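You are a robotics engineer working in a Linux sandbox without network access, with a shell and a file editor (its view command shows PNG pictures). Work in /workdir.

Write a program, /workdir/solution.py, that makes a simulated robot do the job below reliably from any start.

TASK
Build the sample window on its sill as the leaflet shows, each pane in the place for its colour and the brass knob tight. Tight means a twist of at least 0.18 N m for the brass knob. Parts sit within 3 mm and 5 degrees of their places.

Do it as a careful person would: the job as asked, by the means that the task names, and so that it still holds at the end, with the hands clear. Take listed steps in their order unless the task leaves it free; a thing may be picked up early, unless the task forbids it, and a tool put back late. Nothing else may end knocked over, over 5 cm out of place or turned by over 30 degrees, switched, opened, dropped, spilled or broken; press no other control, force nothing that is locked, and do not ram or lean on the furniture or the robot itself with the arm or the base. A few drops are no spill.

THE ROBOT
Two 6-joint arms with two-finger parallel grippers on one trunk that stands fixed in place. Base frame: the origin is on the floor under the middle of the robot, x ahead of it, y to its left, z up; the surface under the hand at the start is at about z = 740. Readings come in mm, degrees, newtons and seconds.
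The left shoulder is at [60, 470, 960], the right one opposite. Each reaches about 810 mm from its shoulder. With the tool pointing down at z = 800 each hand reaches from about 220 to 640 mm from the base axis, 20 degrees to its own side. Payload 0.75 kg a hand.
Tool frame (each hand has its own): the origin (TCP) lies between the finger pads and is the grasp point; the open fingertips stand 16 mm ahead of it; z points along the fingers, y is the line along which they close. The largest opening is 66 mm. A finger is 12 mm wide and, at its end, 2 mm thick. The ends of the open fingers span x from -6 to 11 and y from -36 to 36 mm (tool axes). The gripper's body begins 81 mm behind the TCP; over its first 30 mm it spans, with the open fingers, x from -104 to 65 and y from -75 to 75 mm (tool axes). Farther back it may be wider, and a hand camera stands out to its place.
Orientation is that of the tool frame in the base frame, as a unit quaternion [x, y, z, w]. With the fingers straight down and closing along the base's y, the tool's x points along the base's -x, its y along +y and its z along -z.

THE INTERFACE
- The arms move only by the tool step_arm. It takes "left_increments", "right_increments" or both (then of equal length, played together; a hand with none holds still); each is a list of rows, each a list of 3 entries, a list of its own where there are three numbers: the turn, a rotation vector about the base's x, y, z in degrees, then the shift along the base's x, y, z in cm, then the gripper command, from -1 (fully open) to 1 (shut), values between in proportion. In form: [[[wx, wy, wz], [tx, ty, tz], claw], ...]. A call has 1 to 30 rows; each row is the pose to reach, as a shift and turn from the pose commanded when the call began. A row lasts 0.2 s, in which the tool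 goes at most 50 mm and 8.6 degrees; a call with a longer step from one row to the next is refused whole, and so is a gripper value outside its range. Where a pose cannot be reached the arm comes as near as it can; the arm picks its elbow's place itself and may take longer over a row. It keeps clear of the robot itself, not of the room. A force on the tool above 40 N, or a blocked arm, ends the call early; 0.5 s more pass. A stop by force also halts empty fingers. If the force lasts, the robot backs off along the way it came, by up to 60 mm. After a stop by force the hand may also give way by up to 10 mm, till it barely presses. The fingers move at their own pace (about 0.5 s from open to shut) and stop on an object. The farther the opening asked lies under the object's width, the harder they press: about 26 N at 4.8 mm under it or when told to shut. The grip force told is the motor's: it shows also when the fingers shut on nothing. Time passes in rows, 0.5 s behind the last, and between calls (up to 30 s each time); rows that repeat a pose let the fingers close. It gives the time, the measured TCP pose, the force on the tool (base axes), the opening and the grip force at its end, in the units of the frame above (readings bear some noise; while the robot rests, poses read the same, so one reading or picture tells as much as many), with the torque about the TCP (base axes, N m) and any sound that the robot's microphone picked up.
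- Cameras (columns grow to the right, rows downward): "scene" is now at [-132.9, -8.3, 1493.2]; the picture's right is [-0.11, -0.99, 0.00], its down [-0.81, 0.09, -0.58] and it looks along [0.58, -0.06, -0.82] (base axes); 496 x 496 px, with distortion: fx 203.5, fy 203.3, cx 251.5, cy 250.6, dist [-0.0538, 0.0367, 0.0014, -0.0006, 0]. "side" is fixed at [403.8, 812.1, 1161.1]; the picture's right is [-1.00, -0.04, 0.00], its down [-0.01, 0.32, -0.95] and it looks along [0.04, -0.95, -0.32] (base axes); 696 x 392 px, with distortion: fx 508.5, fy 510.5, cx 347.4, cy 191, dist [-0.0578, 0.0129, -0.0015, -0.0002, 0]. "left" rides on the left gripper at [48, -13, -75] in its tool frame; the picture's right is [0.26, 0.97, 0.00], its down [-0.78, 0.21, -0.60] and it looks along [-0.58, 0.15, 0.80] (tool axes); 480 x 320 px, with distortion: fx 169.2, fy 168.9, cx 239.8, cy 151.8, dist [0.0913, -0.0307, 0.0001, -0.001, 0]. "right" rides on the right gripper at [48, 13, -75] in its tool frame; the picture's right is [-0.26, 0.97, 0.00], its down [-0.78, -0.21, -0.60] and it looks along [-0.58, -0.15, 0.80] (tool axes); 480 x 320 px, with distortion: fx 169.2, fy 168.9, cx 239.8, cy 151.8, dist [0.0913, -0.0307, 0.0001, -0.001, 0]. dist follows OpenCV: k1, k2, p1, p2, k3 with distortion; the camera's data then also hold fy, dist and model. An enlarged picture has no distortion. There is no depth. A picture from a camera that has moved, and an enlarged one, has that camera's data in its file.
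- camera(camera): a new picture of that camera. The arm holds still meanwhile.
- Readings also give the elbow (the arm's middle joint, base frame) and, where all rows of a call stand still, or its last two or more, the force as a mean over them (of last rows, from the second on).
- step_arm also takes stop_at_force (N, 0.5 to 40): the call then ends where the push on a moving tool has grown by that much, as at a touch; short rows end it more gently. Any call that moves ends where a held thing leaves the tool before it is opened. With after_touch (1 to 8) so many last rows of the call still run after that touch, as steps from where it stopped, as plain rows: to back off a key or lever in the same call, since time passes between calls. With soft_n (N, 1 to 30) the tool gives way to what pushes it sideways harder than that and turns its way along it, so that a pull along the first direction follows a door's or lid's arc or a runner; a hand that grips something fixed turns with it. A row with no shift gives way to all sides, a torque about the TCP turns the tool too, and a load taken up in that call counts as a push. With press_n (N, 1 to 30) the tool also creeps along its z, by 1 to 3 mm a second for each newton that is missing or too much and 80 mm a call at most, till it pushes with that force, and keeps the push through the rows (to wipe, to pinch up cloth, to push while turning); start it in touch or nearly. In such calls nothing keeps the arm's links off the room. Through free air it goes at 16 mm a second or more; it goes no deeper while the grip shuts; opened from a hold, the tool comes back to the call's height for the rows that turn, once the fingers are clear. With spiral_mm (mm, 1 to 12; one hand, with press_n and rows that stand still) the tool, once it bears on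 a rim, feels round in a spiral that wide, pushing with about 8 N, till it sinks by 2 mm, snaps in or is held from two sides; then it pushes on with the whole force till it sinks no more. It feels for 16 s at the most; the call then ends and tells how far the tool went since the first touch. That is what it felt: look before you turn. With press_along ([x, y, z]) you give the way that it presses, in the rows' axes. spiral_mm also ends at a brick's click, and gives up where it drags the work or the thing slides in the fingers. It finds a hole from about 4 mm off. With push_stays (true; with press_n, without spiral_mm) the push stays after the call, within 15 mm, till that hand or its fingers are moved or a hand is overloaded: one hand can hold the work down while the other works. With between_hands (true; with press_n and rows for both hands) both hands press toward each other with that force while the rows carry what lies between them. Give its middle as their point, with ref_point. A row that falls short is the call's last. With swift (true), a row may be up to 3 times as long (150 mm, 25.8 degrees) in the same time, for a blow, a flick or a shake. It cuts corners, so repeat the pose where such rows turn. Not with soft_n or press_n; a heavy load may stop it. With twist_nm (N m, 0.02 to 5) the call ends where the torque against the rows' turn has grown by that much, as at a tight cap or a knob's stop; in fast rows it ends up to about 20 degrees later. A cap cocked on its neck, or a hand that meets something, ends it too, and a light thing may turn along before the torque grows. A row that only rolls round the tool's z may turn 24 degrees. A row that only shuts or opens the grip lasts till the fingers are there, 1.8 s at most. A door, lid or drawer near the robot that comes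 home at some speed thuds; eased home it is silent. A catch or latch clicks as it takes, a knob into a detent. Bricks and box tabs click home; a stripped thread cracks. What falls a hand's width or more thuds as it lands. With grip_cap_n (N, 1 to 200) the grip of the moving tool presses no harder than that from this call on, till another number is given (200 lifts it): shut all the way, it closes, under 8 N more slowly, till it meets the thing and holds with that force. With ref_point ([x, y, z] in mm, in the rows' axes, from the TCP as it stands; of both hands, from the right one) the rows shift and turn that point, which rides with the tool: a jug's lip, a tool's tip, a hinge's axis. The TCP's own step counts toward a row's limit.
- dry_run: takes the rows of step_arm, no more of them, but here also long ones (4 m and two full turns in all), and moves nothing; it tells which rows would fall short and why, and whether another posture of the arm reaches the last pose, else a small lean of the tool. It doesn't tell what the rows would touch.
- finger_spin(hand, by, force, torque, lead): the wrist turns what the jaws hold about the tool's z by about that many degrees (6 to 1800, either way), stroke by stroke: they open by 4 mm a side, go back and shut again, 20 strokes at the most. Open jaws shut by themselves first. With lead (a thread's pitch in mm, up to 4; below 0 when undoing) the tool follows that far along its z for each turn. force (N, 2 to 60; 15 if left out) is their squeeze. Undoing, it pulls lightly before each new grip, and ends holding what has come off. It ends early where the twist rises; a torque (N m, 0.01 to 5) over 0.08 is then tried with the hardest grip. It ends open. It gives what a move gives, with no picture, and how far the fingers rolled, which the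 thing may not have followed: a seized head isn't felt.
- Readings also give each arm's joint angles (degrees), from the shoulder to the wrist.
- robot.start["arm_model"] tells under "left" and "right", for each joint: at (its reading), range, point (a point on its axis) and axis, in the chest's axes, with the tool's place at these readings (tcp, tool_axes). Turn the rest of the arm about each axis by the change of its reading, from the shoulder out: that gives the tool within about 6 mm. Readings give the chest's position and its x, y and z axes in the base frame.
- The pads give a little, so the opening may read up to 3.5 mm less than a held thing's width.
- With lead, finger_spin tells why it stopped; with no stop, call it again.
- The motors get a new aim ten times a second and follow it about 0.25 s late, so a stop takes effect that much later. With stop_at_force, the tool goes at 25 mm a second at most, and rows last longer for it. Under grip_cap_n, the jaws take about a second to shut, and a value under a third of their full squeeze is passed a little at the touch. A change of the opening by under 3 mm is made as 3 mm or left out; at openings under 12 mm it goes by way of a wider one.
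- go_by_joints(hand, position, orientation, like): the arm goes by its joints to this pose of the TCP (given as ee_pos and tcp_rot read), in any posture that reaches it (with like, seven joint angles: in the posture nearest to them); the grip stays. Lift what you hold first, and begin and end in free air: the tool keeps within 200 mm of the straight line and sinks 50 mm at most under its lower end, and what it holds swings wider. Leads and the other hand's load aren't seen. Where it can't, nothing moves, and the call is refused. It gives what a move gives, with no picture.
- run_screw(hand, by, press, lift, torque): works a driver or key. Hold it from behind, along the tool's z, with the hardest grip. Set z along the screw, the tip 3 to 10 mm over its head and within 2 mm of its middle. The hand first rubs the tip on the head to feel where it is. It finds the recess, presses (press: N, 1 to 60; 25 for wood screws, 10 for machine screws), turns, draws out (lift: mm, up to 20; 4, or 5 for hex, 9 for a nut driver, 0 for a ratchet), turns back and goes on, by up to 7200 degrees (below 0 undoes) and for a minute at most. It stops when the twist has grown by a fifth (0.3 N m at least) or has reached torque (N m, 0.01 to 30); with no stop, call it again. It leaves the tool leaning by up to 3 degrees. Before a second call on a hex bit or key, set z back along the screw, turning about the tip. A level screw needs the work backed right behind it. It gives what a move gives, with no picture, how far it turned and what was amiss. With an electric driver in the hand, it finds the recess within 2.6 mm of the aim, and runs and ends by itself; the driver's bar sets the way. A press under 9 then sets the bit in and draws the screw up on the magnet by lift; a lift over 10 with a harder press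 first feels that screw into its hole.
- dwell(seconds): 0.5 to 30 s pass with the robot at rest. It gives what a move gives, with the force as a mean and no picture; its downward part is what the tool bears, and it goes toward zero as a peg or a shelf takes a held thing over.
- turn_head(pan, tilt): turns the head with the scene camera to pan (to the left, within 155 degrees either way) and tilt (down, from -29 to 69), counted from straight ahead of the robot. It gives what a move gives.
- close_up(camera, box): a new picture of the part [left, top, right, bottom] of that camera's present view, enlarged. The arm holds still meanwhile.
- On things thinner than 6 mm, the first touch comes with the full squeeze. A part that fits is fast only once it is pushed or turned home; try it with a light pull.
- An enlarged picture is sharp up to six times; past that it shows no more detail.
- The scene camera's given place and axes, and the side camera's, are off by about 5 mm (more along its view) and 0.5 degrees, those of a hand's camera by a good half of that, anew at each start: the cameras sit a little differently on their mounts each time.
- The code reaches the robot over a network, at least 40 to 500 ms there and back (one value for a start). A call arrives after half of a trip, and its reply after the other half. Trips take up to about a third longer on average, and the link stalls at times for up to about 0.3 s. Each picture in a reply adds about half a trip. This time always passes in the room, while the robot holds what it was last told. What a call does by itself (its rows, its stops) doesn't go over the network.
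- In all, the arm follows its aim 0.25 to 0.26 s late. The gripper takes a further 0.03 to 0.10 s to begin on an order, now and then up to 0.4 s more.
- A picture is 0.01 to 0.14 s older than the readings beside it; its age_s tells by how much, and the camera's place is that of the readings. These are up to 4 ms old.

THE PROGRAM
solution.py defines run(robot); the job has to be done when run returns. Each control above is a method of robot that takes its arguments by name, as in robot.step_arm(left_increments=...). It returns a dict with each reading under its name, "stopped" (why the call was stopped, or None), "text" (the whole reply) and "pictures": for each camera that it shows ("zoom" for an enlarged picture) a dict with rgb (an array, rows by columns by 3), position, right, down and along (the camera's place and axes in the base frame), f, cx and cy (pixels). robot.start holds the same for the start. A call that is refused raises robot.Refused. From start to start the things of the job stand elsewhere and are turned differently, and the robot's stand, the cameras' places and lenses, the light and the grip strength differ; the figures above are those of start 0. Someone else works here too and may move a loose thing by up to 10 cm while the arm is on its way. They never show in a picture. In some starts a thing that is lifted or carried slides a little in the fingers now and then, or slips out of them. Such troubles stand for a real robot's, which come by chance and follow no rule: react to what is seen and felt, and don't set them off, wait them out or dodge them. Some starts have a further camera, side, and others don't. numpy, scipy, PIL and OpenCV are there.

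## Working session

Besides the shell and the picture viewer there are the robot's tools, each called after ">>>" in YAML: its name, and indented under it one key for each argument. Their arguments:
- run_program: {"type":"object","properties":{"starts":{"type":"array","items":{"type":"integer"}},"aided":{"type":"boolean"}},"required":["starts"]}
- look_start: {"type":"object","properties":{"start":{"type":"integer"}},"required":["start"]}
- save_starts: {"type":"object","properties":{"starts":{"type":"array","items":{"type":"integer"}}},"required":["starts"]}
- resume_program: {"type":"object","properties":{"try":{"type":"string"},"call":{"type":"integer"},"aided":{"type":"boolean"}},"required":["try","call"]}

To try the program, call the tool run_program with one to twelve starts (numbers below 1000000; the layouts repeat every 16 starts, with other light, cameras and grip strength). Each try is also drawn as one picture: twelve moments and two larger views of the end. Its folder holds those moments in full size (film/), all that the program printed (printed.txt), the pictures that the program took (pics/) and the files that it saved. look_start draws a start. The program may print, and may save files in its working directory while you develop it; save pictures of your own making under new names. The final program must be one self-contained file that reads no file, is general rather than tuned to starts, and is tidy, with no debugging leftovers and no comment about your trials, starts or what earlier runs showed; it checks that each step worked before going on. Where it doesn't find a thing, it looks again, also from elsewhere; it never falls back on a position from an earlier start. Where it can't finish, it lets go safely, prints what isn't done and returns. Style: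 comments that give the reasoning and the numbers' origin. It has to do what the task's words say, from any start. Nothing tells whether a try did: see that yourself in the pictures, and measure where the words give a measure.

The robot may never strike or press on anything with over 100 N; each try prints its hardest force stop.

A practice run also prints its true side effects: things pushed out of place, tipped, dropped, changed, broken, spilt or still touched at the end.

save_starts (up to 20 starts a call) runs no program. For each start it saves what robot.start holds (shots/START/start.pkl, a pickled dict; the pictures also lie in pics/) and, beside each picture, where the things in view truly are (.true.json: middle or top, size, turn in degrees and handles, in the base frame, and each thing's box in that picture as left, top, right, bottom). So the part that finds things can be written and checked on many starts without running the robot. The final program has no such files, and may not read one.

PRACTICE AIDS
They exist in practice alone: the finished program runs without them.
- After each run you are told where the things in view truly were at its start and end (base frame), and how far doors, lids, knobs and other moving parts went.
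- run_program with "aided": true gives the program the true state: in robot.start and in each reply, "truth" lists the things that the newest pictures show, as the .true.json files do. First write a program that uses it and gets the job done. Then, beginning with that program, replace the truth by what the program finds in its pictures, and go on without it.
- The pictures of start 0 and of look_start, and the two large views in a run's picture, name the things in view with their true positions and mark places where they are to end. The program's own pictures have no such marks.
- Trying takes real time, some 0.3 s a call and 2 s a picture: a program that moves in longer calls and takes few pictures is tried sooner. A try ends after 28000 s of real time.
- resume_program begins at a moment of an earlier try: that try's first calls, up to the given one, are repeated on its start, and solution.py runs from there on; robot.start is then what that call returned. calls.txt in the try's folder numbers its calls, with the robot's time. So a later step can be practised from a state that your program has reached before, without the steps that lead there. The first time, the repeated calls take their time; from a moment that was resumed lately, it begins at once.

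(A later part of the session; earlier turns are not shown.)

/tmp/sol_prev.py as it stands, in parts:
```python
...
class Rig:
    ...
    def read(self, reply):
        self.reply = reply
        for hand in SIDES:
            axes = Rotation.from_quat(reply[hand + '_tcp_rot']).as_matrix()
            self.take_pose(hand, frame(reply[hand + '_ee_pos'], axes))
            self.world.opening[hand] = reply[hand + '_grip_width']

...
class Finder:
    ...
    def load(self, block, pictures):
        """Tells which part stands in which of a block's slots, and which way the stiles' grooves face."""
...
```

```bash
cd /workdir; cat src/h_job.py
```

```text
# ---------------------------------------------------------------- the job

LOOSE = ('rail', *BARS, 'knob')
TIGHT = .18  # N m, from the task
# Hand poses from which its camera sees what the deck or the window hides from the head; between
# them they turn each joint far enough to measure its zero.
LOOKOUTS = [(hand, pointing((x, y * side, 1010), heading * DEG * side, tilt * DEG) @ turn('z', roll * DEG * side))
            for hand, side in SIDES.items()
            for x, y, heading, tilt, roll in ((450, 330, -50, 10, 0), (270, 250, -90, 0, 0), (330, 330, 15, 0, 0),
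                                              (500, 150, -60, 15, 90), (500, 50, 15, 60, -150))]


def corners_of(world, name):
    return apply(world.pose(name), np.vstack([s.corners for s in SHAPES[PARTS[name]]]))


class Job:
    """Takes the leaflet's steps, looking before and after each."""

    def __init__(self, robot):
        self.robot, self.rig = robot, Rig(robot)
        self.world = self.rig.world
        self.planner, self.finder = Planner(self.world), Finder(self.world)
        self.seated, self.homes, self.tight = {}, {}, False

    # ------------------------------------------------------------ getting about and looking

    def go(self, hand, pose):
        corners = self.planner.path(hand, pose)
        if corners is None:
            raise Setback(f'the {hand} arm has no free way')
        self.rig.travel(hand, corners)

    def park(self, hand):
        if norm(gap(self.world.pose(hand), PARKED[hand])[:3]) > 40:
            self.go(hand, PARKED[hand])
        if hand in self.rig.astray:
            self.rig.jump(hand, forward(hand, self.rig.aim[hand]))

    def tiles(self):
        """Three close-ups of the head that together show the table."""
        return self.rig.shots(*[('scene', [(x, y + dy, z) for x, z in ((200, TABLE), (740, TABLE), (680, 950))
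                                           for dy in (-220, 220)]) for y in (380, 0, -380)])

    def wake(self):
        """Lifts both arms, parks them out of the head's view, and finds the table and all on it."""
        rig, world = self.rig, self.world
        for hand in SIDES:
            low = 1090 - world.pose(hand)[2, 3]
            rig.play(hand, [rig.aim[hand] - np.eye(6)[1] * np.clip(low / 400, 0, 20 * DEG)])
        for hand in SIDES:
            rig.jump(hand, PARKED[hand])
        rig.read(self.robot.turn_head(pan=0, tilt=48))
        world.scene_camera = camera_pose(self.robot.camera(camera='scene')['pictures']['scene'])
        pictures = self.tiles() + [rig.shoot('scene')]
        self.finder.table(pictures)
        self.finder.find(sorted(OBSTACLES), pictures)
        self.finder.find(('sill', *LOADS, *LOOSE), pictures[:3])
        world.absorb(rig.shots(('left',), ('right',)))
        self.hunt(True)

    def missing(self):
        return [name for name in PARTS if name not in self.world.carrier and name not in OBSTACLES]

    def survey(self):
        """Checks the places of the loose parts, and looks for missing ones, also with the hands."""
        for hand in SIDES:
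            self.park(hand)
        pictures = self.tiles()
        for name in (*LOADS, *LOOSE):
            if self.world.carrier.get(name, 'sill') is None:
                self.finder.stayed(name, pictures)
        self.finder.find([n for n in self.missing() if PARTS[n] in STANDING], pictures)
        self.hunt()

    def hunt(self, throughout=False):
        """Looks from the hands' lookouts, till no part is missing or else throughout."""
        for hand, pose in LOOKOUTS:
            if (throughout or self.missing()) and not self.world.held(hand):
                self.park(OTHER[hand])
                if self.planner.path(hand, pose):
                    self.go(hand, pose)
                    pictures = self.rig.shots((hand,), (hand, (450, 0, TABLE), 150))
                    self.world.absorb(pictures)
                    self.finder.find([n for n in self.missing() if PARTS[n] in STANDING], pictures)

    def absorb(self, pictures, name, slack, about=np.eye(4)):
        """Fits the estimate to pictures, and gives the share of a part's edges that are where it says.

        If they match poorly, it is tried again on the guess that the part has shifted by about slack.
        """
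        world = self.world
        before = world.snapshot()
        count, share = world.absorb(pictures).get(name, (0, 0))
        if count and share < .7:
            after = world.snapshot()
            world.restore(before)
            world.loosen(name, slack, about)
            points, better = world.absorb(pictures).get(name, (0, 0))
            if better > share + .12 and points > count / 2:
                print('   SHIFTED', name, share, better, gap(after['relative'][name], world.relative[name]) / spread(1, 1))
                return better
            world.restore(after)
        return share

    def watch(self, hand, name, points=None):
        """Pictures of a part by the head and a hand; close on some points if they are given."""
        whole = corners_of(self.world, name)
        return self.rig.shots(('scene', whole, 30), (hand,), (hand, whole if points is None else points, 20))

    def follow(self, hand, pictures, slip):
        """Refits the pose of a held part, which may have slid and turned between the pads."""
        name = self.world.held(hand)
        pads = inv(self.world.relative[name]) @ frame((0, 0, PAD))
        self.world.loosen(name, spread(slip, slip), pads)
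        return self.absorb(pictures, name, spread((5, .3, 5), (.5, 7, .5)), pads)

    # ------------------------------------------------------------ taking, passing and laying down

    def clasp(self, hand, name, grip):
        """Comes to a part, makes sure that it is still there, and shuts the fingers on it."""
        rig, world = self.rig, self.world
        rig.grip(hand, grip.width + 2 * LEEWAY, 3)
        self.planner.tried.append((hand, world.pose(name) @ grip.pose))
        self.go(hand, backed(world.pose(name) @ grip.pose, BACK))
        for back, tolerance in ((22, 4), (0, 1.5)):
            pictures = self.watch(hand, name, apply(world.pose(name) @ grip.pose, [(0, y, PAD) for y in pm(grip.width)]))
            if world.carrier[name] in SIDES:
                there = self.follow(world.carrier[name], pictures, .2) > .3
            elif world.carrier[name]:
                there = self.absorb(pictures, name, spread((4, 4, .3), (.5, .5, 4))) > .3
            else:
                there = self.finder.stayed(name, pictures)
            if not there:
                raise Setback(f'the {name} is not where it was')
            rig.reach(hand, backed(world.pose(name) @ grip.pose, back), [(0, 0, PAD)], tolerance)
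        rig.grip(hand, 0, 6)
        print('   width', world.opening[hand], rig.reply[hand + '_gripper_force'], 'off', gap(world.pose(name) @ grip.pose, world.pose(hand)) / spread(1, 1))

    def take(self, hand, name, grip):
        """Clasps a part. The pads centre and square it; along them it keeps the place that it had."""
        world, giver = self.world, self.world.carrier[name]
        self.clasp(hand, name, grip)
        if abs(world.opening[hand] - grip.like.width + 1) > 3:
            raise Setback(f'the {name} is not between the fingers')
        off = gap(grip.pose, inv(world.pose(name)) @ world.pose(hand)) * (1, 0, 1, 0, 1, 0)
        world.put(name, hand, inv(grip.like.pose @ nudge(off)), spread(.05, .05))
        world.loosen(name, spread((1.5, .3, 1.5), (.5, 2, .5)), inv(world.relative[name]) @ frame((0, 0, PAD)))
        if grip.width != grip.like.width:
            world.loosen(name, spread((4, .5, 2), 3), inv(world.relative[name]) @ frame((0, 0, PAD)))
        if giver in SIDES:
            self.release(giver)
            self.park(giver)
        else:
            self.rig.slide(hand, raised(world.pose(hand), BACK), 4)
        self.follow(hand, self.watch(hand, name), .2)

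    def release(self, hand):
        self.rig.grip(hand, self.world.opening[hand] + 2 * LET_GO + 1, 4)
        self.rig.slide(hand, backed(self.world.pose(hand), BACK), 6)

    def hand_over(self, giver, name, pose, grip):
        self.go(giver, pose @ inv(self.world.relative[name]))
        self.follow(giver, self.watch(giver, name), 1)
        self.take(OTHER[giver], name, grip)

    def lay_down(self, hand, name, pose):
        rig, world = self.rig, self.world
        self.go(hand, raised(pose, BACK) @ inv(world.relative[name]))
        for height, tolerance in ((12, 4), (2, 2)):
            self.follow(hand, self.watch(hand, name), .5)
            rig.reach(hand, raised(pose, height) @ inv(world.relative[name]), [world.relative[name][:3, 3]], tolerance, 4)
        rig.slide(hand, raised(pose, -1.5) @ inv(world.relative[name]), 1.5, False)
        off = gap(pose, world.pose(name))
        print('   laid', off / spread(1, 1))
        self.finder.stand(name, pose @ nudge(off * (1, 1, 0, 0, 0, 1)))
        self.release(hand)
        self.absorb(self.watch(hand, name), name, spread((10, 10, 0), (0, 0, 10)))

    def draw_near(self, block):
        """Pulls a block nearer if a part in it is out of reach. False if there was nothing to do."""
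        world, plan = self.world, self.planner.pull(block)
        if plan:
            name, hand, grip, shift = plan
            print('pull', block, shift)
            self.homes.setdefault(block, world.pose(block))
            self.park(OTHER[hand])
            self.clasp(hand, name, grip)
            self.shove(hand, block, shift)
            self.release(hand)
            self.absorb(self.watch(hand, block), block, spread((10, 10, 0), (0, 0, 8)))
            print('   pulled', gap(self.homes[block], world.pose(block)) / spread(1, 1))
        return bool(plan)

    def shove(self, hand, block, shift):
        """Slides a block over the table; the soft arm lags, so a second stroke makes up for that."""
        world = self.world
        start = world.pose(hand)
        self.rig.slide(hand, frame(shift) @ start, 2.5, False)
        lag = (shift - (world.pose(hand) - start)[:3, 3]) * (1, 1, 0)
        self.rig.slide(hand, frame(shift + lag * min(1, 10 / norm(lag))) @ start, 2.5, False, frame(shift) @ start)
        world.relative[block] = frame((world.pose(hand) - start)[:3, 3] * (1, 1, 0)) @ world.relative[block]
        world.loosen(block, spread((4, 4, 0), (0, 0, 4)))

    def push_back(self, block):
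        """Returns a block to within 25 mm of where it stood."""
        rig, world = self.rig, self.world
        for _ in range(3):
            shift = (self.homes[block] - world.pose(block))[:3, 3] * (1, 1, 0)
            plan = self.planner.push(block, shift) if norm(shift) > 25 else None
            print('push', shift, plan is not None)
            if plan is None:
                return
            hand, tool = plan[0], inv(world.pose(block)) @ plan[1]
            self.park(OTHER[hand])
            rig.grip(hand, FULL_OPENING, 3)
            self.go(hand, backed(world.pose(block) @ tool, BACK))
            self.absorb(self.watch(hand, block), block, spread((10, 10, 0), (0, 0, 8)))
            rig.reach(hand, world.pose(block) @ tool, [(0, 0, TIP)], 2.5)
            self.shove(hand, block, shift)
            rig.slide(hand, backed(frame(-5 * unit(shift)) @ world.pose(hand), BACK), 4)
            self.absorb(self.watch(hand, block), block, spread((10, 10, 0), (0, 0, 8)))

    # ------------------------------------------------------------ building

    def seat(self, hand, name, seat):
        """Lines a held part up over its guides, sinks it as far as the hand can follow, and lets go."""
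        rig, world = self.rig, self.world

        def tool(height):
            return raised(world.pose('sill') @ seat.relative, height) @ inv(world.relative[name])

        def off():
            """The leading points against the mouths of their guides, in the sill's axes."""
            return (apply(inv(world.pose('sill')) @ world.pose(name), seat.leading)
                    - apply(raised(seat.relative, seat.entry), seat.leading))

        def look(slip=.2):
            mouths = apply(raised(world.pose('sill') @ seat.relative, seat.entry), seat.leading)
            share = self.follow(hand, rig.shots(('scene', corners_of(world, 'sill'), 0), ('scene', mouths, 50),
                                                (hand,), (hand, mouths, 25)), slip)
            print('      seen %.2f' % share, off().ravel(), 'tilt', gap(world.pose('sill') @ seat.relative, world.pose(name))[3:] / DEG,
                  'hand', gap(inv(held), inv(world.relative[name])) / spread(1, 1), rig.reply[hand + '_contact_force'])

        held = world.relative[name]
        self.go(hand, tool(seat.entry + HOVER))
        look(1.5)
        fall = self.planner.fall(hand, name, seat)
        self.planner.tried.append((hand, tool(0)))
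        rig.slide(hand, tool(seat.entry + 14))
        print('   q', world.joints[hand] / DEG, 'fall', fall)
        trim, swoops = np.zeros(6), 0
        for attempt in range(6):
            for k in range(10):
                height = 6 if swoops < 2 else 1.5
                swoops += 1
                trim += rig.swoop(hand, tool(seat.entry + height), trim, apply(world.relative[name], seat.leading)) / min(swoops, 6)
                print('     swoop', off().ravel())
                if height > 2:
                    look()
                elif (np.abs(off()[:, :2]) < seat.play * (1 + k / 8)).all() and off()[:, 2].max() < 2.8:
                    break
            rig.dip(hand, off()[:, 2].mean() + seat.bite + 1)
            look(.5)
            if off()[:, 2].max() > -seat.bite:
                rig.dip(hand, 3)
                look(.5)
            if off()[:, 2].max() < -seat.bite:
                break
            print('   MISSED')
            rig.slide(hand, tool(seat.entry + 12), 4)
            look(1)
        else:
            raise Setback(f'the {name} does not go in')
        if fall < seat.entry - 16:
            rig.slide(hand, tool(seat.entry - 12), 1.5, False)
            look(.5)
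        rig.slide(hand, tool(fall - 1), 3, False)
        look(.5)
        print('   let go at', off()[:, 2] + seat.entry)
        world.put(name, 'sill', seat.relative, spread((.7, .7, 2), .7))
        self.release(hand)
        share = self.absorb(self.watch(hand, name), name, spread((1, 1, 5 + fall / 2), (1, 5, 1)))
        left = gap(seat.relative, world.relative[name]) / spread(1, 1)
        print('   left', left, share, 'HUNG' if norm(left[:3]) > 2.2 or share < .4 else '')
        self.seated[name] = seat

    def fit(self, names, x, z):
        """Takes the handiest of these like parts to its place in the window."""
        world = self.world
        names = [n for n in names if n not in self.seated and n in world.carrier]
        if not names:
            raise Setback('a part is not to be found')
        for _ in range(8):
            names = [n for n in names if world.carrier[n] in SIDES] or names
            routes = {n: r for n in names if (r := self.planner.route(n, seats_for(world.pose('sill'), n, x, z)))}
            if not routes:
                if not any(self.loosen_up(n) for n in names):
                    raise Setback(f'the {names[0]} is out of reach')
                continue
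            name = min(routes, key=lambda n: routes[n][0])
            _, hand, grip, (act, *how) = routes[name]
            print(name, desc(hand, grip, world.pose(name)), act, 'cost %.1f' % routes[name][0])
            self.park(OTHER[hand])
            if world.carrier[name] != hand:
                self.take(hand, name, grip)
            if act == 'seat':
                return self.seat(hand, name, how[0])
            (self.hand_over if act == 'pass' else self.lay_down)(hand, name, *how)
        raise Setback(f'the {names[0]} finds no grip that serves')

    def loosen_up(self, name):
        """Does something that may bring a part within reach. False if nothing is left to try."""
        carrier = self.world.carrier[name]
        if carrier in LOADS and self.draw_near(carrier):
            return True
        self.planner.dare += 2
        return self.planner.dare <= 4

    def fetch(self, name):
        """Brings a loose part to the front if the built window would cut it off."""
        world = self.world
        while not self.planner.starts(name, self.planner.room(name)) and self.loosen_up(name):
            pass
        seats = [s for names, x, z in STEPS if name in names for s in seats_for(world.pose('sill'), name, x, z)]
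        route = self.planner.fetch(name, seats)
        if route:
            _, hand, grip, (_, pose) = route
            print('fetch', name, desc(hand, grip, world.pose(name)), pose[:2, 3])
            self.park(OTHER[hand])
            if world.carrier[name] != hand:
                self.take(hand, name, grip)
            self.lay_down(hand, name, pose)

    def tighten(self):
        """Screws the knob down, stroke by stroke, till the twist has passed TIGHT and the pads slip."""
        rig, world = self.rig, self.world

        def height():
            return apply(inv(world.pose('mullion')), world.pose('knob')[:3, 3])[2] - RAIL_TOP

        def tool(heading, sink=0):
            return frame(apply(world.pose('mullion'), (0, 0, RAIL_TOP + max(height(), 0) - sink))) @ turn('z', heading) @ grip.pose

        def swing(start, end, step, sink=0, **options):
            headings = np.linspace(start, end, int(abs(end - start) / (step * DEG)) + 2)[1:]
            return rig.glide(hand, [world.readings_for(hand, tool(h, sink)) for h in headings], **options)

        plan = self.planner.strokes(apply(world.pose('mullion'), (0, 0, RAIL_TOP)))
        if plan is None:
            raise Setback('the knob is out of reach on its stud')
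        hand, grip, first, last = plan
        print('strokes', desc(hand, grip, np.eye(4)), (first - last) / DEG)
        self.park(OTHER[hand])
        rig.grip(hand, grip.width + 2 * LEEWAY, 3)
        self.go(hand, backed(tool(first), BACK))
        world.absorb(self.watch(hand, 'knob'))
        rig.reach(hand, backed(tool(first), 22), [(0, 0, PAD)], 4)
        turned = stops = slips = 0
        while turned < 12 * 360 * DEG:
            world.absorb(rig.shots(('scene', world.pose('knob')[:3, 3], 160), (hand, apply(world.pose('knob'), (0, 0, 12)), 30)))
            home = height() < 1.5
            rig.reach(hand, tool(first), [(0, 0, PAD)], 1.2)
            rig.grip(hand, 0, 4)
            if abs(world.opening[hand] - grip.width + 1) > 3:
                raise Setback('the knob is not between the fingers')
            # The thread catches under a light push. Two stops at the task's twist show that it is
            # home; three more strokes then take it as far as the pads' friction can.
            whole = swing(first, last, 3, 1.5 if turned < 2 * np.pi else .3, free=False, **({'twist_nm': TIGHT} if stops < 2 else {}))
            axes = world.pose(hand)[:3, :3] @ grip.pose[:3, :3].T
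            stroke = (first + .3 - np.arctan2(axes[1, 0], axes[0, 0])) % (2 * np.pi) - .3
            slips += stops >= 2
            stops += home and not whole
            turned += stroke
            print('   stroke %.0f turned %.2f height %.1f stops %d slips %d' % (stroke / DEG, turned / 2 / np.pi, height(), stops, slips), rig.reply[hand + '_gripper_force'])
            world.relative['knob'] = raised(world.relative['knob'], -np.clip(stroke / (2 * np.pi), 0, max(height(), 0)))
            world.loosen('knob', spread((.2, .2, .4), .2))
            world.loosen('mullion', spread(.05, .1))
            rig.grip(hand, grip.width + 11, 3)
            if slips >= 3:
                break
            swing(first - stroke, first, 7)
        rig.slide(hand, backed(world.pose(hand), BACK), 6)
        world.absorb(self.watch(hand, 'knob'))
        print('   knob height', height())
        self.tight = slips >= 3 and height() < 1.5
        if not self.tight:
            raise Setback('the knob does not come tight')

    # ------------------------------------------------------------ the whole

    def back_off(self):
        """After a setback: frees empty fingers, and draws both hands away from what they were at."""
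        for hand in SIDES:
            if not self.world.held(hand) and self.rig.claw[hand] == 1:
                self.rig.grip(hand, self.world.opening[hand] + 2 * LEEWAY)
            pose = self.world.pose(hand)
            ways = [raised(pose, d) if self.world.held(hand) else backed(pose, d) for d in (BACK, 30, 15)]
            ways = [way for way in ways if joint_room(self.world.readings_for(hand, way)) > 0]
            if ways and norm(gap(pose, PARKED[hand])[:3]) > 40:
                self.rig.slide(hand, ways[0], 4)

    def attempt(self, step, *arguments):
        """Takes a step; after each setback, looks at all again and takes it anew."""
        for tries in range(5):
            try:
                if tries:
                    self.back_off()
                    self.survey()
                step(*arguments)
                self.planner.dare, self.planner.tried = 0, []
                return
            except (Setback, self.robot.Refused) as setback:
                print('SETBACK', setback)
                reason = setback
        raise Setback(reason)

    def steps(self):
        for name in LOOSE:
            yield self.fetch, name
        for block in LOADS:
            yield self.draw_near, block
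        for step in STEPS:
            yield self.fit, *step
        yield self.tighten,
        for block in self.homes:
            yield self.push_back, block
        for hand in SIDES:
            yield self.park, hand
```

```bash
cd /workdir; cat dev/devtools.py; cat dev/v.sh; cat dev/shares.py; cat dev/tr.py; cat dev/lib.py; ls dev runs | head -150
```

```text
# ---- development only
import pickle, copy, time, os
np.set_printoptions(precision=2, suppress=True, linewidth=200)
class Tap:
    def __init__(s, robot):
        s._r = robot; s.start = robot.start; s.Refused = robot.Refused; s.calls = []; s.n = 0
    def __getattr__(s, k):
        f = getattr(s._r, k)
        def call(**a):
            r = f(**a); s.n += 1
            s.calls.append((k, a, {x: v for x, v in r.items() if x != 'pictures'}))
            extra = [x for x in r.get('text', '').split('\n') if x and not x.startswith(('left_', 'right_', 'clock', 'chest', 'head pan', 'left joints allow', 'right joints allow', 'stops so far'))] if k not in ('close_up', 'camera') else []
            if extra or r.get('stopped'): print('   #%d' % s.n, k, r.get('stopped'), extra)
            return r
        return call
LOOKS = []
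def overlay(world, p, scale=1):
    cam = world.camera(p['camera'], p['joints'])[0]; sc = world.scene(p)
    im = cv2.resize(p['rgb'], None, fx=scale, fy=scale, interpolation=cv2.INTER_CUBIC).copy()
    e = visible_edges(p, cam, sc, set(world.carrier) | set(SIDES))
    for u in e['pixel']: cv2.circle(im, tuple(np.round(((u + .5) * scale - .5) * 8).astype(int).tolist()), 6, (255, 0, 0), -1, cv2.LINE_AA, 3)
    return im
_absorb = World.absorb
TAP = [None]
def absorb(self, pictures, names=None):
    before = copy.deepcopy({k: v.corners if k == 'table' else v for k, v in self.__dict__.items()}); t = time.process_time()
    out = _absorb(self, pictures, names)
    t = time.process_time() - t
    if TAP[0] is not None:
        n = len(LOOKS); LOOKS.append(dict(before=before, pictures=pictures, names=names, call=TAP[0].n, out=out))
        print('  look %d (#%d) %.1fs' % (n, TAP[0].n, t), ' '.join(p['camera'][0] for p in pictures), ', '.join('%s %d %.2f' % (k, *v) for k, v in sorted(out.items())))
        ims = [overlay(self, p) for p in pictures]; H = max(i.shape[0] for i in ims)
        cv2.imwrite('look%03d.jpg' % n, np.hstack([np.pad(i, ((0, H - i.shape[0]), (0, 4), (0, 0))) for i in ims])[..., ::-1], [1, 88])
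    return out
World.absorb = absorb
def dump(tap, extra=None):
    pickle.dump(dict(calls=tap.calls, looks=LOOKS, start=tap.start, extra=extra), open('log.pkl', 'wb'))
def at(x, y, z, yaw): return frame((x, y, z)) @ turn('z', yaw * DEG)
def from_truth(world, things):
    kind = {'window mullion': ('mullion', 768), 'frosted pane': ('frosted', 781), 'bronze pane': ('bronze', 781), 'tinted pane': ('blue', 781), 'solar pane': ('green', 781), 'head rail': ('rail', 749), 'brass knob': ('knob', 740), 'post block': ('post block', 768), 'window sill': ('sill', 770), 'pane block': ('pane block', 760)}
    stiles = ['near stile', 'far stile']; bars = ['first bar', 'second bar']
    for t in sorted(things, key=lambda t: t['centre'][0]):
        if t['name'] == 'window stile': n, z = stiles.pop(0), 768
        elif t['name'] == 'glazing bar': n, z = bars.pop(0), 748
        elif t['name'] in kind: n, z = kind[t['name']]
        else: continue
        world.put(n, None, at(*t['centre'][:2], z, t['yaw']), spread((3, 3, .5), (.2, .2, 2)))
def desc(hand,g,pose):
    T=pose@g.pose; c=apply(g.pose,(0,0,PAD))
    return '%s w%d at(%d,%d) tilt %d az %d cam%s'%(hand[0].upper(),g.width,round(c[0]),round(c[2]),round(np.degrees(np.arccos(np.clip(-T[2,2],-1,1)))),round(np.degrees(np.arctan2(T[1,2],T[0,2]))),'up' if T[2,0]>.05 else 'dn' if T[2,0]<-.05 else '')
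def which_layout(truth):
    c={t['name']:t['centre'] for t in truth}
    return min(LAY,key=lambda k:sum(norm(np.array(c[n][:2])-LAY[k][i][:2]) for i,n in enumerate(('window sill','post block','pane block')) if n in c))
def save_state(job, tap, label):
    d = dict(table=job.world.table.corners, seated={k: vars(v) for k, v in job.seated.items()}, world={k: v for k, v in job.world.__dict__.items() if k != 'table'}, rig={k: v for k, v in job.rig.__dict__.items() if k not in ('robot', 'world', 'reply')},
             job={k: v for k, v in job.__dict__.items() if k not in ('robot', 'rig', 'world', 'planner', 'finder', 'seated')}, call=tap.n)
    d['rig']['lenses'] = {c: dict(p, rgb=np.broadcast_to(np.uint8(0), p['rgb'].shape).shape) for c, p in d['rig']['lenses'].items()}
    pickle.dump(d, open('state_%s.pkl' % label.replace(' ', '_'), 'wb')); print('== %s (call %d, %.0f s)' % (label, tap.n, job.rig.reply['clock']))
def load_state(tap, blob):
    import base64, zlib
    d = pickle.loads(zlib.decompress(base64.b64decode(blob))); job = Job.__new__(Job); rig = Rig.__new__(Rig); w = World(); w.__dict__.update(d['world'])
    rig.__dict__.update(d['rig']); rig.lenses = {c: dict(p, rgb=np.zeros(p['rgb'], np.uint8)) for c, p in rig.lenses.items()}
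    rig.robot, rig.world = tap, w; job.__dict__.update(d['job']); job.robot, job.rig, job.world, job.planner = tap, rig, w, Planner(w); job.finder = Finder(w); w.table = Solid(d['table'], 'table'); job.seated = {k: Seat.__new__(Seat) for k in d['seated']}; [vars(job.seated[k]).update(v) for k, v in d['seated'].items()]; tap.n = d['call']
    rig.read(tap.dwell(seconds=.5)); return job
#!/bin/bash
# usage: v.sh DIR [from-step] [to-step] [all]
f=$1/printed.txt
awk -v a="${2:-0}" -v b="${3:-99}" '/^== /{s=($2=="end")?98:$2+0} (s>=a&&s<=b)' $f | grep -v '^$' | grep -v "None \['stops so far[^,]*, the hardest at [0-9]* N'\]" | if [ -z "$4" ]; then grep -v '^  look\|swoop\|seen\|search\|groove\|  q \[\|  width\|let go at'; else cat; fi | cut -c1-${W:-200}
exec(open('/workdir/dev/lib.py').read())
for d in sys.argv[1:]:
    L=pickle.load(open(d+'/log.pkl','rb')); out=[]
    for i,l in enumerate(L['looks']):
        if l['call']>50: break
        if l['pictures'][0]['camera']=='scene': continue
        o={k:v for k,v in l['out'].items() if k not in SIDES}; n=sum(v[0] for v in o.values())
        out.append('%s%.2f'%(l['pictures'][0]['camera'][0],sum(v[0]*v[1] for v in o.values())/max(n,1)))
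    e=L['looks'][-1]['before']['errors']
    print(d[-2:],' '.join(out))
    for h in SIDES: print('     ',h[0],'zero',e[h,'zero']/DEG,'flex',e[h,'flex']/DEG,'tool',e[h,'tool']/spread(1,1))
    print('      scene',e['scene']/spread(1,1))
exec(open('/workdir/dev/lib.py').read())
TN={'window mullion':['mullion'],'window stile':list(STILES),'frosted pane':['frosted'],'bronze pane':['bronze'],'tinted pane':['blue'],'solar pane':['green'],'glazing bar':list(BARS),'head rail':['rail'],'brass knob':['knob'],'window sill':['sill'],'post block':['post block'],'pane block':['pane block']}
def world_of(look):
    w=World(); w.__dict__.update(copy.deepcopy(look['before'])); w.table=Solid(w.table,'table'); return w
def centre(w,n):
    c=np.vstack([s.corners for s in SHAPES[PARTS[n]]]); return apply(w.pose(n),(c.min(0)+c.max(0))/2)
def truth_at(L,call):
    out={}
    for k,a,r in L['calls'][max(0,call-4):call]:
        got={}
        for t in r.get('truth',[]): got.setdefault(t['name'],[]).append(t)
        out.update(got)
    return out
def errors(L,i):
    w=world_of(L['looks'][i+1]); call=L['looks'][i]['call']; out={}
    for name,ts in truth_at(L,call).items():
        for t in ts:
            ns=[n for n in TN.get(name,[]) if n in w.carrier]
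            if ns:
                n=min(ns,key=lambda n:norm(centre(w,n)-t['centre'])); out[n]=centre(w,n)-t['centre']
    return out
if __name__=='__main__':
    L=pickle.load(open(sys.argv[1]+'/log.pkl','rb'))
    for i in range(int(sys.argv[2]),int(sys.argv[3])+1): print(i,L['looks'][i]['call'],' '.join('%s %s'%(n,np.round(e,1)) for n,e in errors(L,i).items() if len(sys.argv)<5 or any(a in n for a in sys.argv[4:])))
import glob,sys
exec(''.join(open(f).read() for f in sorted(glob.glob('/workdir/src/[a-y]_*.py'))+['/workdir/dev/devtools.py']))
from PIL import Image
def grid(ims,cols,out):
    H=max(i.shape[0] for i in ims); W=max(i.shape[1] for i in ims)
    ims=[np.pad(i,((0,H-i.shape[0]),(0,W-i.shape[1]),(0,0))) for i in ims]; ims+=[ims[0]*0]*(-len(ims)%cols)
    Image.fromarray(np.vstack([np.hstack(ims[i:i+cols]) for i in range(0,len(ims),cols)])).save(out)
dev:
arm0.py
bench.py
bfit.py
build.sh
bundle.py
calls.py
devtools.py
ed.py
findtest.py
fitsurv.py
geo.py
kin.py
knob.py
layouts.py
lib.py
looks.py
mk.sh
mkbench.py
mont.py
off.py
p.sh
plantest.py
resets.py
shares.py
surv.py
t_a.py
t_b.py
t_c.py
t_d.py
t_j.py
t_k.py
t_k2.py
t_k3.py
t_k4.py
t_survey.py
tr.py
v.sh
vis0.py
x0.py

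runs:
002_start0
002_start1
003_start0
004_start0
005_start0
006_start0
007_start16
007_start17
008_start18
008_start19
008_start20
008_start21
008_start22
008_start23
008_start24
009_start25
009_start26
009_start27
009_start28
009_start29
009_start30
009_start31
010_start0
011_start0
012_start0
013_start0
014_start0
015_start0
016_start0
017_start0
018_start0
019_start0
020_start0
021_start0
022_start0
023_start0
024_start0
025_start32
025_start33
025_start34
025_start35
026_start34
027_start36
027_start37
027_start38
027_start39
027_start40
027_start41
027_start42
027_start43
028_start42
```

View /workdir/start0/pics/000_scene.png

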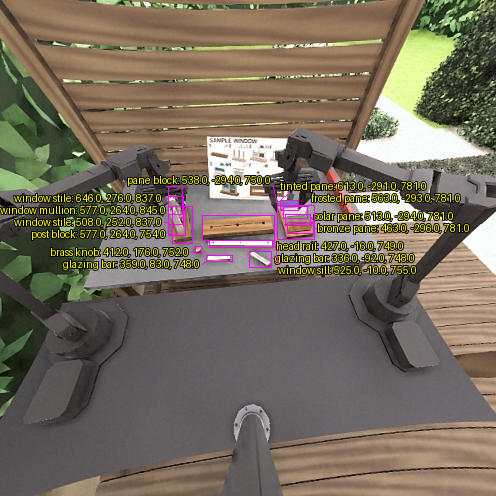

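```bash
cd /workdir; cat dev/knob.py; for s in 37 38 41 43 40; do echo == $s; dev/v.sh runs/027_start$s 16 18 | grep -v '^   #' | tail -14; done; tail -30 runs/027_start37/calls.txt | head -5; ls runs/027_start37 | grep -v look
```

```text
__name__='x'; exec(open('/workdir/dev/tr.py').read())
L=pickle.load(open(sys.argv[1]+'/log.pkl','rb')); a,b=int(sys.argv[2]),int(sys.argv[3]); off=int(os.environ.get('OFF',0))
for i in range(a,b+1):
    k,arg,r=L['calls'][i-1-off]
    if k!='step_arm': continue
    w=world_of([l for l in L['looks'] if l['call']>=i or l is L['looks'][-1]][0])
    h='left' if 'left_increments' in arg else 'right'; rows=arg[h+'_increments']
    w.joints[h]=q=inverse(h,frame(r[h+'_ee_pos'],Rotation.from_quat(r[h+'_tcp_rot']).as_matrix()))
    T=w.pose(h); d=apply(T,(0,0,PAD))-apply(w.pose('mullion'),(0,0,RAIL_TOP+16)); 
    print(i,'%2d'%len(rows),'w%4.1f'%r[h+'_grip_width'],'pad',d.round(1),'tool axes',(T[:3,:3].T@d).round(1),'head %4.0f'%np.degrees(np.arctan2(T[1,1],T[0,1])),'q',(q/DEG).round(0),'F',r[h+'_contact_force'],'Mz',r[h+'_moment'][2],(r['stopped'] or '')[30:50])
== 37
   stroke 130 turned 3.98 height 1.7 stops 0 slips 0 27.8
   stroke 130 turned 4.34 height 1.3 stops 0 slips 0 28.4
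   stroke 130 turned 4.70 height 1.0 stops 0 slips 0 28.2
   stroke 130 turned 5.06 height 0.5 stops 0 slips 0 28.0
   stroke 130 turned 5.43 height 0.2 stops 0 slips 0 28.1
   stroke 130 turned 5.79 height -0.2 stops 0 slips 0 28.1
   stroke 130 turned 6.15 height -0.4 stops 0 slips 0 28.1
   stroke 15 turned 6.19 height -0.7 stops 1 slips 0 27.8
   stroke 23 turned 6.25 height -0.6 stops 2 slips 0 28.4
   stroke 129 turned 6.61 height -0.7 stops 3 slips 1 22.0
   stroke 101 turned 6.89 height -0.7 stops 4 slips 2 21.8
   stroke 125 turned 7.24 height -0.8 stops 4 slips 3 27.8
   knob height -1.2562606632562847
== 18 (call 983, 1504 s)
== 38
   stroke 330 turned 0.92 height 5.5 stops 0 slips 0 24.8
   stroke 330 turned 1.83 height 4.3 stops 0 slips 0 25.0
   stroke 330 turned 2.75 height 3.1 stops 0 slips 0 25.1
   stroke 330 turned 3.66 height 2.5 stops 0 slips 0 24.7
   stroke 330 turned 4.58 height 1.1 stops 0 slips 0 24.6
   stroke 330 turned 5.50 height -0.0 stops 0 slips 0 25.3
   stroke 329 turned 6.41 height -0.5 stops 0 slips 0 25.3
   stroke 50 turned 6.55 height -0.8 stops 1 slips 0 25.0
   stroke 6 turned 6.57 height -1.2 stops 2 slips 0 25.1
   stroke 329 turned 7.48 height -1.4 stops 2 slips 1 24.9
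   stroke 329 turned 8.40 height -1.5 stops 2 slips 2 25.0
   stroke 329 turned 9.31 height -1.4 stops 2 slips 3 25.1
   knob height -1.567224982190055
== 18 (call 923, 1697 s)
== 41
   stroke 144 turned 6.89 height 0.8 stops 1 slips 0 32.7
   stroke 39 turned 7.00 height 0.8 stops 2 slips 0 32.8
   stroke 142 turned 7.39 height 0.4 stops 2 slips 1 32.8
   stroke 143 turned 7.79 height 0.8 stops 2 slips 2 33.2
   stroke 144 turned 8.19 height 0.1 stops 2 slips 3 33.0
SETBACK the right arm cannot reach there
strokes R w27 at(0,16) tilt 40 az 0 camdn 144.99999999999997
   stroke 9 turned 0.02 height -0.8 stops 1 slips 0 33.1
   stroke 7 turned 0.04 height -1.2 stops 2 slips 0 32.7
   stroke 144 turned 0.44 height -1.4 stops 2 slips 1 32.8
   stroke 144 turned 0.84 height -1.7 stops 2 slips 2 33.6
   stroke 144 turned 1.24 height -1.4 stops 2 slips 3 33.1
   knob height -1.964332869384748
== 18 (call 1124, 1761 s)
== 43
   stroke 50 turned 0.66 height -1.1 stops 2 slips 0 24.3
   stroke 143 turned 1.06 height -1.2 stops 2 slips 1 24.3
   stroke 143 turned 1.46 height -1.3 stops 2 slips 2 24.0
   stroke 68 turned 1.65 height -1.3 stops 3 slips 3 16.9
   knob height -0.7983700085169403
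== 18 (call 1125, 2168 s)
push [58.4  12.76 -0.  ] True
SETBACK the right hand does not get to its place
   MOVED pane block 0.24048088944582757 [-0.82  3.42 -0.18  0.01  0.09  0.23]
push [55.16 11.3  -0.  ] True
SETBACK the right hand does not get to its place
   MOVED pane block 0.16772362260044046 [-2.16  4.24 -0.12  0.06  0.11 -0.22]
push [52.03  7.95 -0.  ] True
push [-2.55 -5.23 -0.  ] False
== 40
955 1440.4 s step_arm
956 1442.0 s step_arm
957 1448.6 s step_arm
958 1453.1 s step_arm
959 1455.0 s step_arm
calls.txt
film
film.png
log.pkl
pics
printed.txt
solution.py
state_00.pkl
state_01.pkl
state_02.pkl
state_03.pkl
state_04.pkl
state_05.pkl
state_06.pkl
state_07.pkl
state_08.pkl
state_09.pkl
state_10.pkl
state_11.pkl
state_12.pkl
state_13.pkl
state_14.pkl
state_15.pkl
state_16.pkl
state_17.pkl
state_18.pkl
state_19.pkl
state_end.pkl
```

```bash
cd /workdir; python3 - <<'P'
exec(open('dev/lib.py').read())
for s,a in ((37,900),(38,880)):
    L=pickle.load(open('runs/027_start%d/log.pkl'%s,'rb'))
    for i,(k,arg,r) in enumerate(L['calls']):
        if i>a and k=='step_arm' and 'truth' in r:
            for t in r['truth']:
                if 'knob' in t['name']: last=t
    print(last)
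P
python3 dev/knob.py runs/027_start38 868 922; grep -n "truly\|knob" runs/027_start38/printed.txt | tail -5; ls runs/027_start38/ | grep -v "look\|state"; tail -3 runs/027_start38/calls.txt
```

```text
{'name': 'brass knob', 'centre': [525.0, -60.0, 947.0], 'size': [28.0, 28.0, 24.0], 'yaw': 78.0, 'tilt': 0, 'foot_top_z': [935.0, 959.0]}
{'name': 'brass knob', 'centre': [425.0, 90.0, 947.0], 'size': [28.0, 28.0, 24.0], 'yaw': -156.0, 'tilt': 0, 'foot_top_z': [935.0, 959.0]}
868 30 w26.9 pad [-0.1  0.9 -1.4] tool axes [ 0.3 -0.8  1.4] head  -56 q [-49.  36.  56.   7.  87.  98.] F [17.0, -19.0, 3.2] Mz 0.32 
869 24 w27.2 pad [-1.   1.1 -1.1] tool axes [-1.5 -0.5  1. ] head -119 q [-48.  32.  64.   3.  80. 163.] F [-12.7, 12.8, -4.9] Mz 0.15 
870  3 w38.1 pad [-1.1  1.  -0.9] tool axes [-1.5 -0.3  0.8] head -120 q [-48.  32.  64.   3.  80. 164.] F [2.0, -2.6, -0.6] Mz 0.05 
871 30 w38.1 pad [-0.5 -0.7 -1. ] tool axes [ 0.2 -0.8  1. ] head   79 q [-46.  42.  46.  -1.  96. -33.] F [20.6, -21.1, 3.9] Mz -0.02 
872 22 w38.1 pad [-1.1  1.2  0.6] tool axes [-1.5  0.3 -0.7] head -150 q [ -47.   31.   64.    1.   79. -165.] F [-7.2, 9.0, -6.0] Mz 0.03 
875  4 w38.1 pad [ 0.2 -0.  -1.8] tool axes [-0.  -0.1  1.8] head -150 q [ -47.   32.   64.    1.   79. -165.] F [-6.8, 8.9, -4.6] Mz -0.01 
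876  4 w27.3 pad [ 0.5  0.1 -1.5] tool axes [ 0.  -0.4  1.5] head -150 q [ -47.   32.   64.    1.   79. -165.] F [-0.3, 1.4, -0.5] Mz -0.01 
877 30 w26.7 pad [ 1.2  0.1 -1.5] tool axes [-0.6 -1.1  1.5] head  160 q [ -45.   34.   60.   -3.   84. -112.] F [1.6, -0.4, -0.6] Mz -0.07  the torque grew by 
878  3 w38.8 pad [ 1.2  0.1 -1.6] tool axes [-0.7 -1.1  1.6] head  160 q [ -45.   34.   60.   -3.   84. -112.] F [0.4, 0.7, -0.6] Mz -0.01 
879 11 w38.8 pad [ 2.5 -1.8 10.6] tool axes [  4.   -1.5 -10.3] head -150 q [ -47.   31.   63.    2.   79. -166.] F [4.3, -4.3, -0.7] Mz 0.0 
882  6 w38.8 pad [ 1.6 -1.1  5.8] tool axes [ 2.3 -0.9 -5.6] head -150 q [ -47.   31.   64.    1.   79. -165.] F [3.8, -3.5, 1.0] Mz 0.04 
883  5 w38.8 pad [-0.3  0.4  3.6] tool axes [-0.2  0.  -3.6] head -150 q [ -47.   31.   64.    1.   80. -165.] F [-8.3, 8.1, -4.2] Mz -0.01 
884  4 w38.8 pad [-0.2 -0.3  2. ] tool axes [ 0.3  0.3 -2. ] head -150 q [ -47.   31.   64.    1.   80. -165.] F [-1.4, 2.2, -2.3] Mz 0.01 
885  4 w27.3 pad [ 0.9 -0.8  2.2] tool axes [ 1.3 -0.4 -2.1] head -150 q [ -47.   32.   64.    1.   79. -165.] F [8.5, -9.0, 5.2] Mz 0.01 
886 30 w27.2 pad [ 1.5 -0.5  2. ] tool axes [ 1.3 -1.1 -1.9] head -156 q [ -46.   31.   64.   -0.   79. -158.] F [3.5, -3.5, 3.3] Mz -0.02 the torque grew by t
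887  3 w38.1 pad [ 1.5 -0.5  2. ] tool axes [ 1.3 -1.1 -1.9] head -156 q [ -46.   32.   64.   -0.   79. -158.] F [1.1, -0.2, 0.8] Mz -0.03 
888  4 w38.1 pad [ 0.1 -0.6 -2.3] tool axes [0.4 0.2 2.4] head -150 q [ -46.   31.   65.   -0.   78. -164.] F [-3.5, 3.0, -5.8] Mz 0.02 
891  4 w38.1 pad [0.6 0.2 0.2] tool axes [ 0.1 -0.7 -0.2] head -150 q [ -46.   31.   64.    0.   79. -164.] F [0.2, -0.3, -1.0] Mz 0.01 
892  4 w27.3 pad [0.8 0.2 0.5] tool axes [ 0.3 -0.8 -0.5] head -150 q [ -46.   31.   65.    0.   79. -164.] F [-4.6, 3.9, 0.0] Mz 0.02 
893 30 w26.9 pad [2.5 0.8 1.4] tool axes [-2.3 -0.7 -1.7] head  122 q [-44.  39.  50.  -5.  93. -74.] F [-16.7, 15.7, 0.1] Mz 0.34 
894 30 w27.4 pad [ 1.6 -0.3  1.1] tool axes [-1.   1.2 -1.3] head   33 q [-47.  47.  36.   2. 104.  12.] F [18.7, -19.6, 10.9] Mz 0.28 
895 30 w26.9 pad [ 1.  -0.8  1.6] tool axes [ 0.6  1.2 -1.5] head  -57 q [-50.  38.  53.   8.  89.  99.] F [18.0, -20.0, 2.8] Mz 0.34 
896 24 w27.3 pad [0.3 0.7 1.7] tool axes [ 0.  -0.8 -1.7] head -119 q [-48.  32.  64.   4.  80. 163.] F [-6.7, 8.4, -0.8] Mz 0.01 
897  3 w38.4 pad [0.7 0.4 2. ] tool axes [ 0.6 -0.7 -2. ] head -120 q [-48.  32.  64.   4.  80. 163.] F [-1.1, 1.5, -2.0] Mz 0.07 
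898 30 w38.4 pad [ 0.9 -1.7  1.5] tool axes [-1.  -1.5 -1.6] head   79 q [-45.  45.  40.  -3. 101. -33.] F [21.8, -21.5, 4.7] Mz -0.02 
899 22 w38.4 pad [ 1.4 -0.8  2.4] tool axes [ 1.6 -0.8 -2.3] head -150 q [ -46.   31.   64.    0.   78. -164.] F [4.1, -4.4, -1.4] Mz 0.02 
902  4 w38.4 pad [-0.5  0.5  1.1] tool axes [-0.5  0.2 -1.2] head -150 q [ -47.   31.   65.    1.   79. -164.] F [0.7, -0.7, -1.4] Mz 0.04 
903  4 w27.4 pad [-0.1  0.7  1.5] tool axes [-0.5 -0.3 -1.5] head -150 q [ -46.   31.   64.    1.   79. -164.] F [-1.9, 2.3, 0.8] Mz -0.02 
904 30 w26.9 pad [1.2 0.3 0.8] tool axes [-1.1 -0.3 -1. ] head  122 q [-44.  39.  51.  -5.  92. -75.] F [-17.0, 15.3, 0.6] Mz 0.26 
905 30 w27.4 pad [0.4 0.4 0.2] tool axes [ 0.2  0.6 -0.2] head   33 q [-47.  47.  36.   3. 104.  12.] F [-13.2, 13.5, -6.5] Mz 0.3 
906 30 w27.2 pad [1.8 0.9 0.1] tool axes [2.  0.2 0.2] head  -56 q [-50.  38.  53.   9.  90.  98.] F [18.7, -20.9, 3.2] Mz 0.3 
907 24 w27.4 pad [1.1 0.4 0.3] tool axes [ 0.8 -0.9 -0.2] head -119 q [-48.  32.  64.   4.  80. 162.] F [2.2, -2.0, 0.1] Mz 0.21 
908  3 w38.4 pad [1.  0.3 1. ] tool axes [ 0.8 -0.8 -0.9] head -120 q [-48.  32.  64.   4.  80. 163.] F [4.5, -4.0, 1.5] Mz 0.0 
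909 30 w38.4 pad [ 0.8 -0.6  0.5] tool axes [-0.8 -0.5 -0.6] head   84 q [-45.  45.  41.  -3. 100. -38.] F [17.3, -17.9, 3.0] Mz -0.01 
910 21 w38.4 pad [-0.6  0.6  1.1] tool axes [-0.7  0.2 -1.2] head -150 q [ -47.   31.   65.    1.   79. -165.] F [-4.9, 5.7, -5.0] Mz -0.03 
913  4 w38.4 pad [-0.1  0.2 -0.9] tool axes [-0.3 -0.1  0.9] head -150 q [ -47.   31.   64.    1.   79. -165.] F [-5.4, 5.7, -4.9] Mz -0.02 
914  4 w27.3 pad [ 0.1  0.4 -0.6] tool axes [-0.4 -0.3  0.6] head -150 q [ -47.   31.   64.    1.   79. -165.] F [-1.1, 1.3, -0.5] Mz -0.01 
915 30 w27.2 pad [ 1.8  0.4 -0.1] tool axes [-1.7 -0.6 -0.2] head  122 q [-44.  40.  50.  -5.  93. -74.] F [-17.3, 15.9, -0.4] Mz 0.3 
916 30 w27.3 pad [ 1.3 -0.1 -0.2] tool axes [-0.8  1.   0. ] head   33 q [-47.  48.  35.   3. 105.  12.] F [18.6, -19.5, 9.3] Mz 0.31 
917 30 w27.3 pad [ 1.4  0.2 -0.7] tool axes [1.2 0.6 0.8] head  -57 q [-50.  38.  53.   8.  90.  99.] F [17.3, -20.0, 2.4] Mz 0.23 
918 24 w27.4 pad [ 0.8  0.5 -0.2] tool axes [ 0.4 -0.8  0.3] head -119 q [-48.  32.  64.   4.  80. 162.] F [-7.4, 7.6, -1.2] Mz 0.18 
919  3 w38.4 pad [ 0.6  0.  -0.1] tool axes [ 0.5 -0.3  0.2] head -120 q [-48.  32.  64.   4.  80. 163.] F [6.2, -7.3, 2.3] Mz 0.02 
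920 11 w38.4 pad [-2.4 -0.6 45.2] tool axes [  2.3   0.6 -45.2] head -120 q [-49.  31.  56.   5.  88. 163.] F [9.6, -11.3, 5.4] Mz 0.03 
699:  look 223 (#890) 0.3s s l far stile 39 0.93, first bar 59 0.93, knob 134 0.33, left 85 0.85, mullion 47 0.88, near stile 56 0.85, rail 263 0.85, second bar 77 0.86, sill 220 0.69
710:  look 224 (#901) 0.3s s l far stile 39 0.94, first bar 59 0.92, knob 134 0.37, left 82 0.85, mullion 47 0.90, near stile 56 0.85, rail 271 0.85, second bar 80 0.86, sill 220 0.68
721:  look 225 (#912) 0.3s s l far stile 38 0.90, first bar 59 0.91, knob 128 0.34, left 79 0.87, mullion 47 0.88, near stile 56 0.85, rail 266 0.82, second bar 81 0.86, sill 221 0.60
731:  look 226 (#923) 0.4s s l l far stile 34 0.90, first bar 140 0.74, knob 103 0.53, left 90 0.93, mullion 83 0.82, near stile 76 0.83, pane block 135 0.88, post block 10 0.93, rail 497 0.87, second bar 140 0.89, sill 124 0.51
732:   knob height -1.567224982190055
calls.txt
film
film.png
log.pkl
pics
printed.txt
solution.py
923 1698.2 s close_up
924 1705.5 s step_arm
925 1708.1 s step_arm
```

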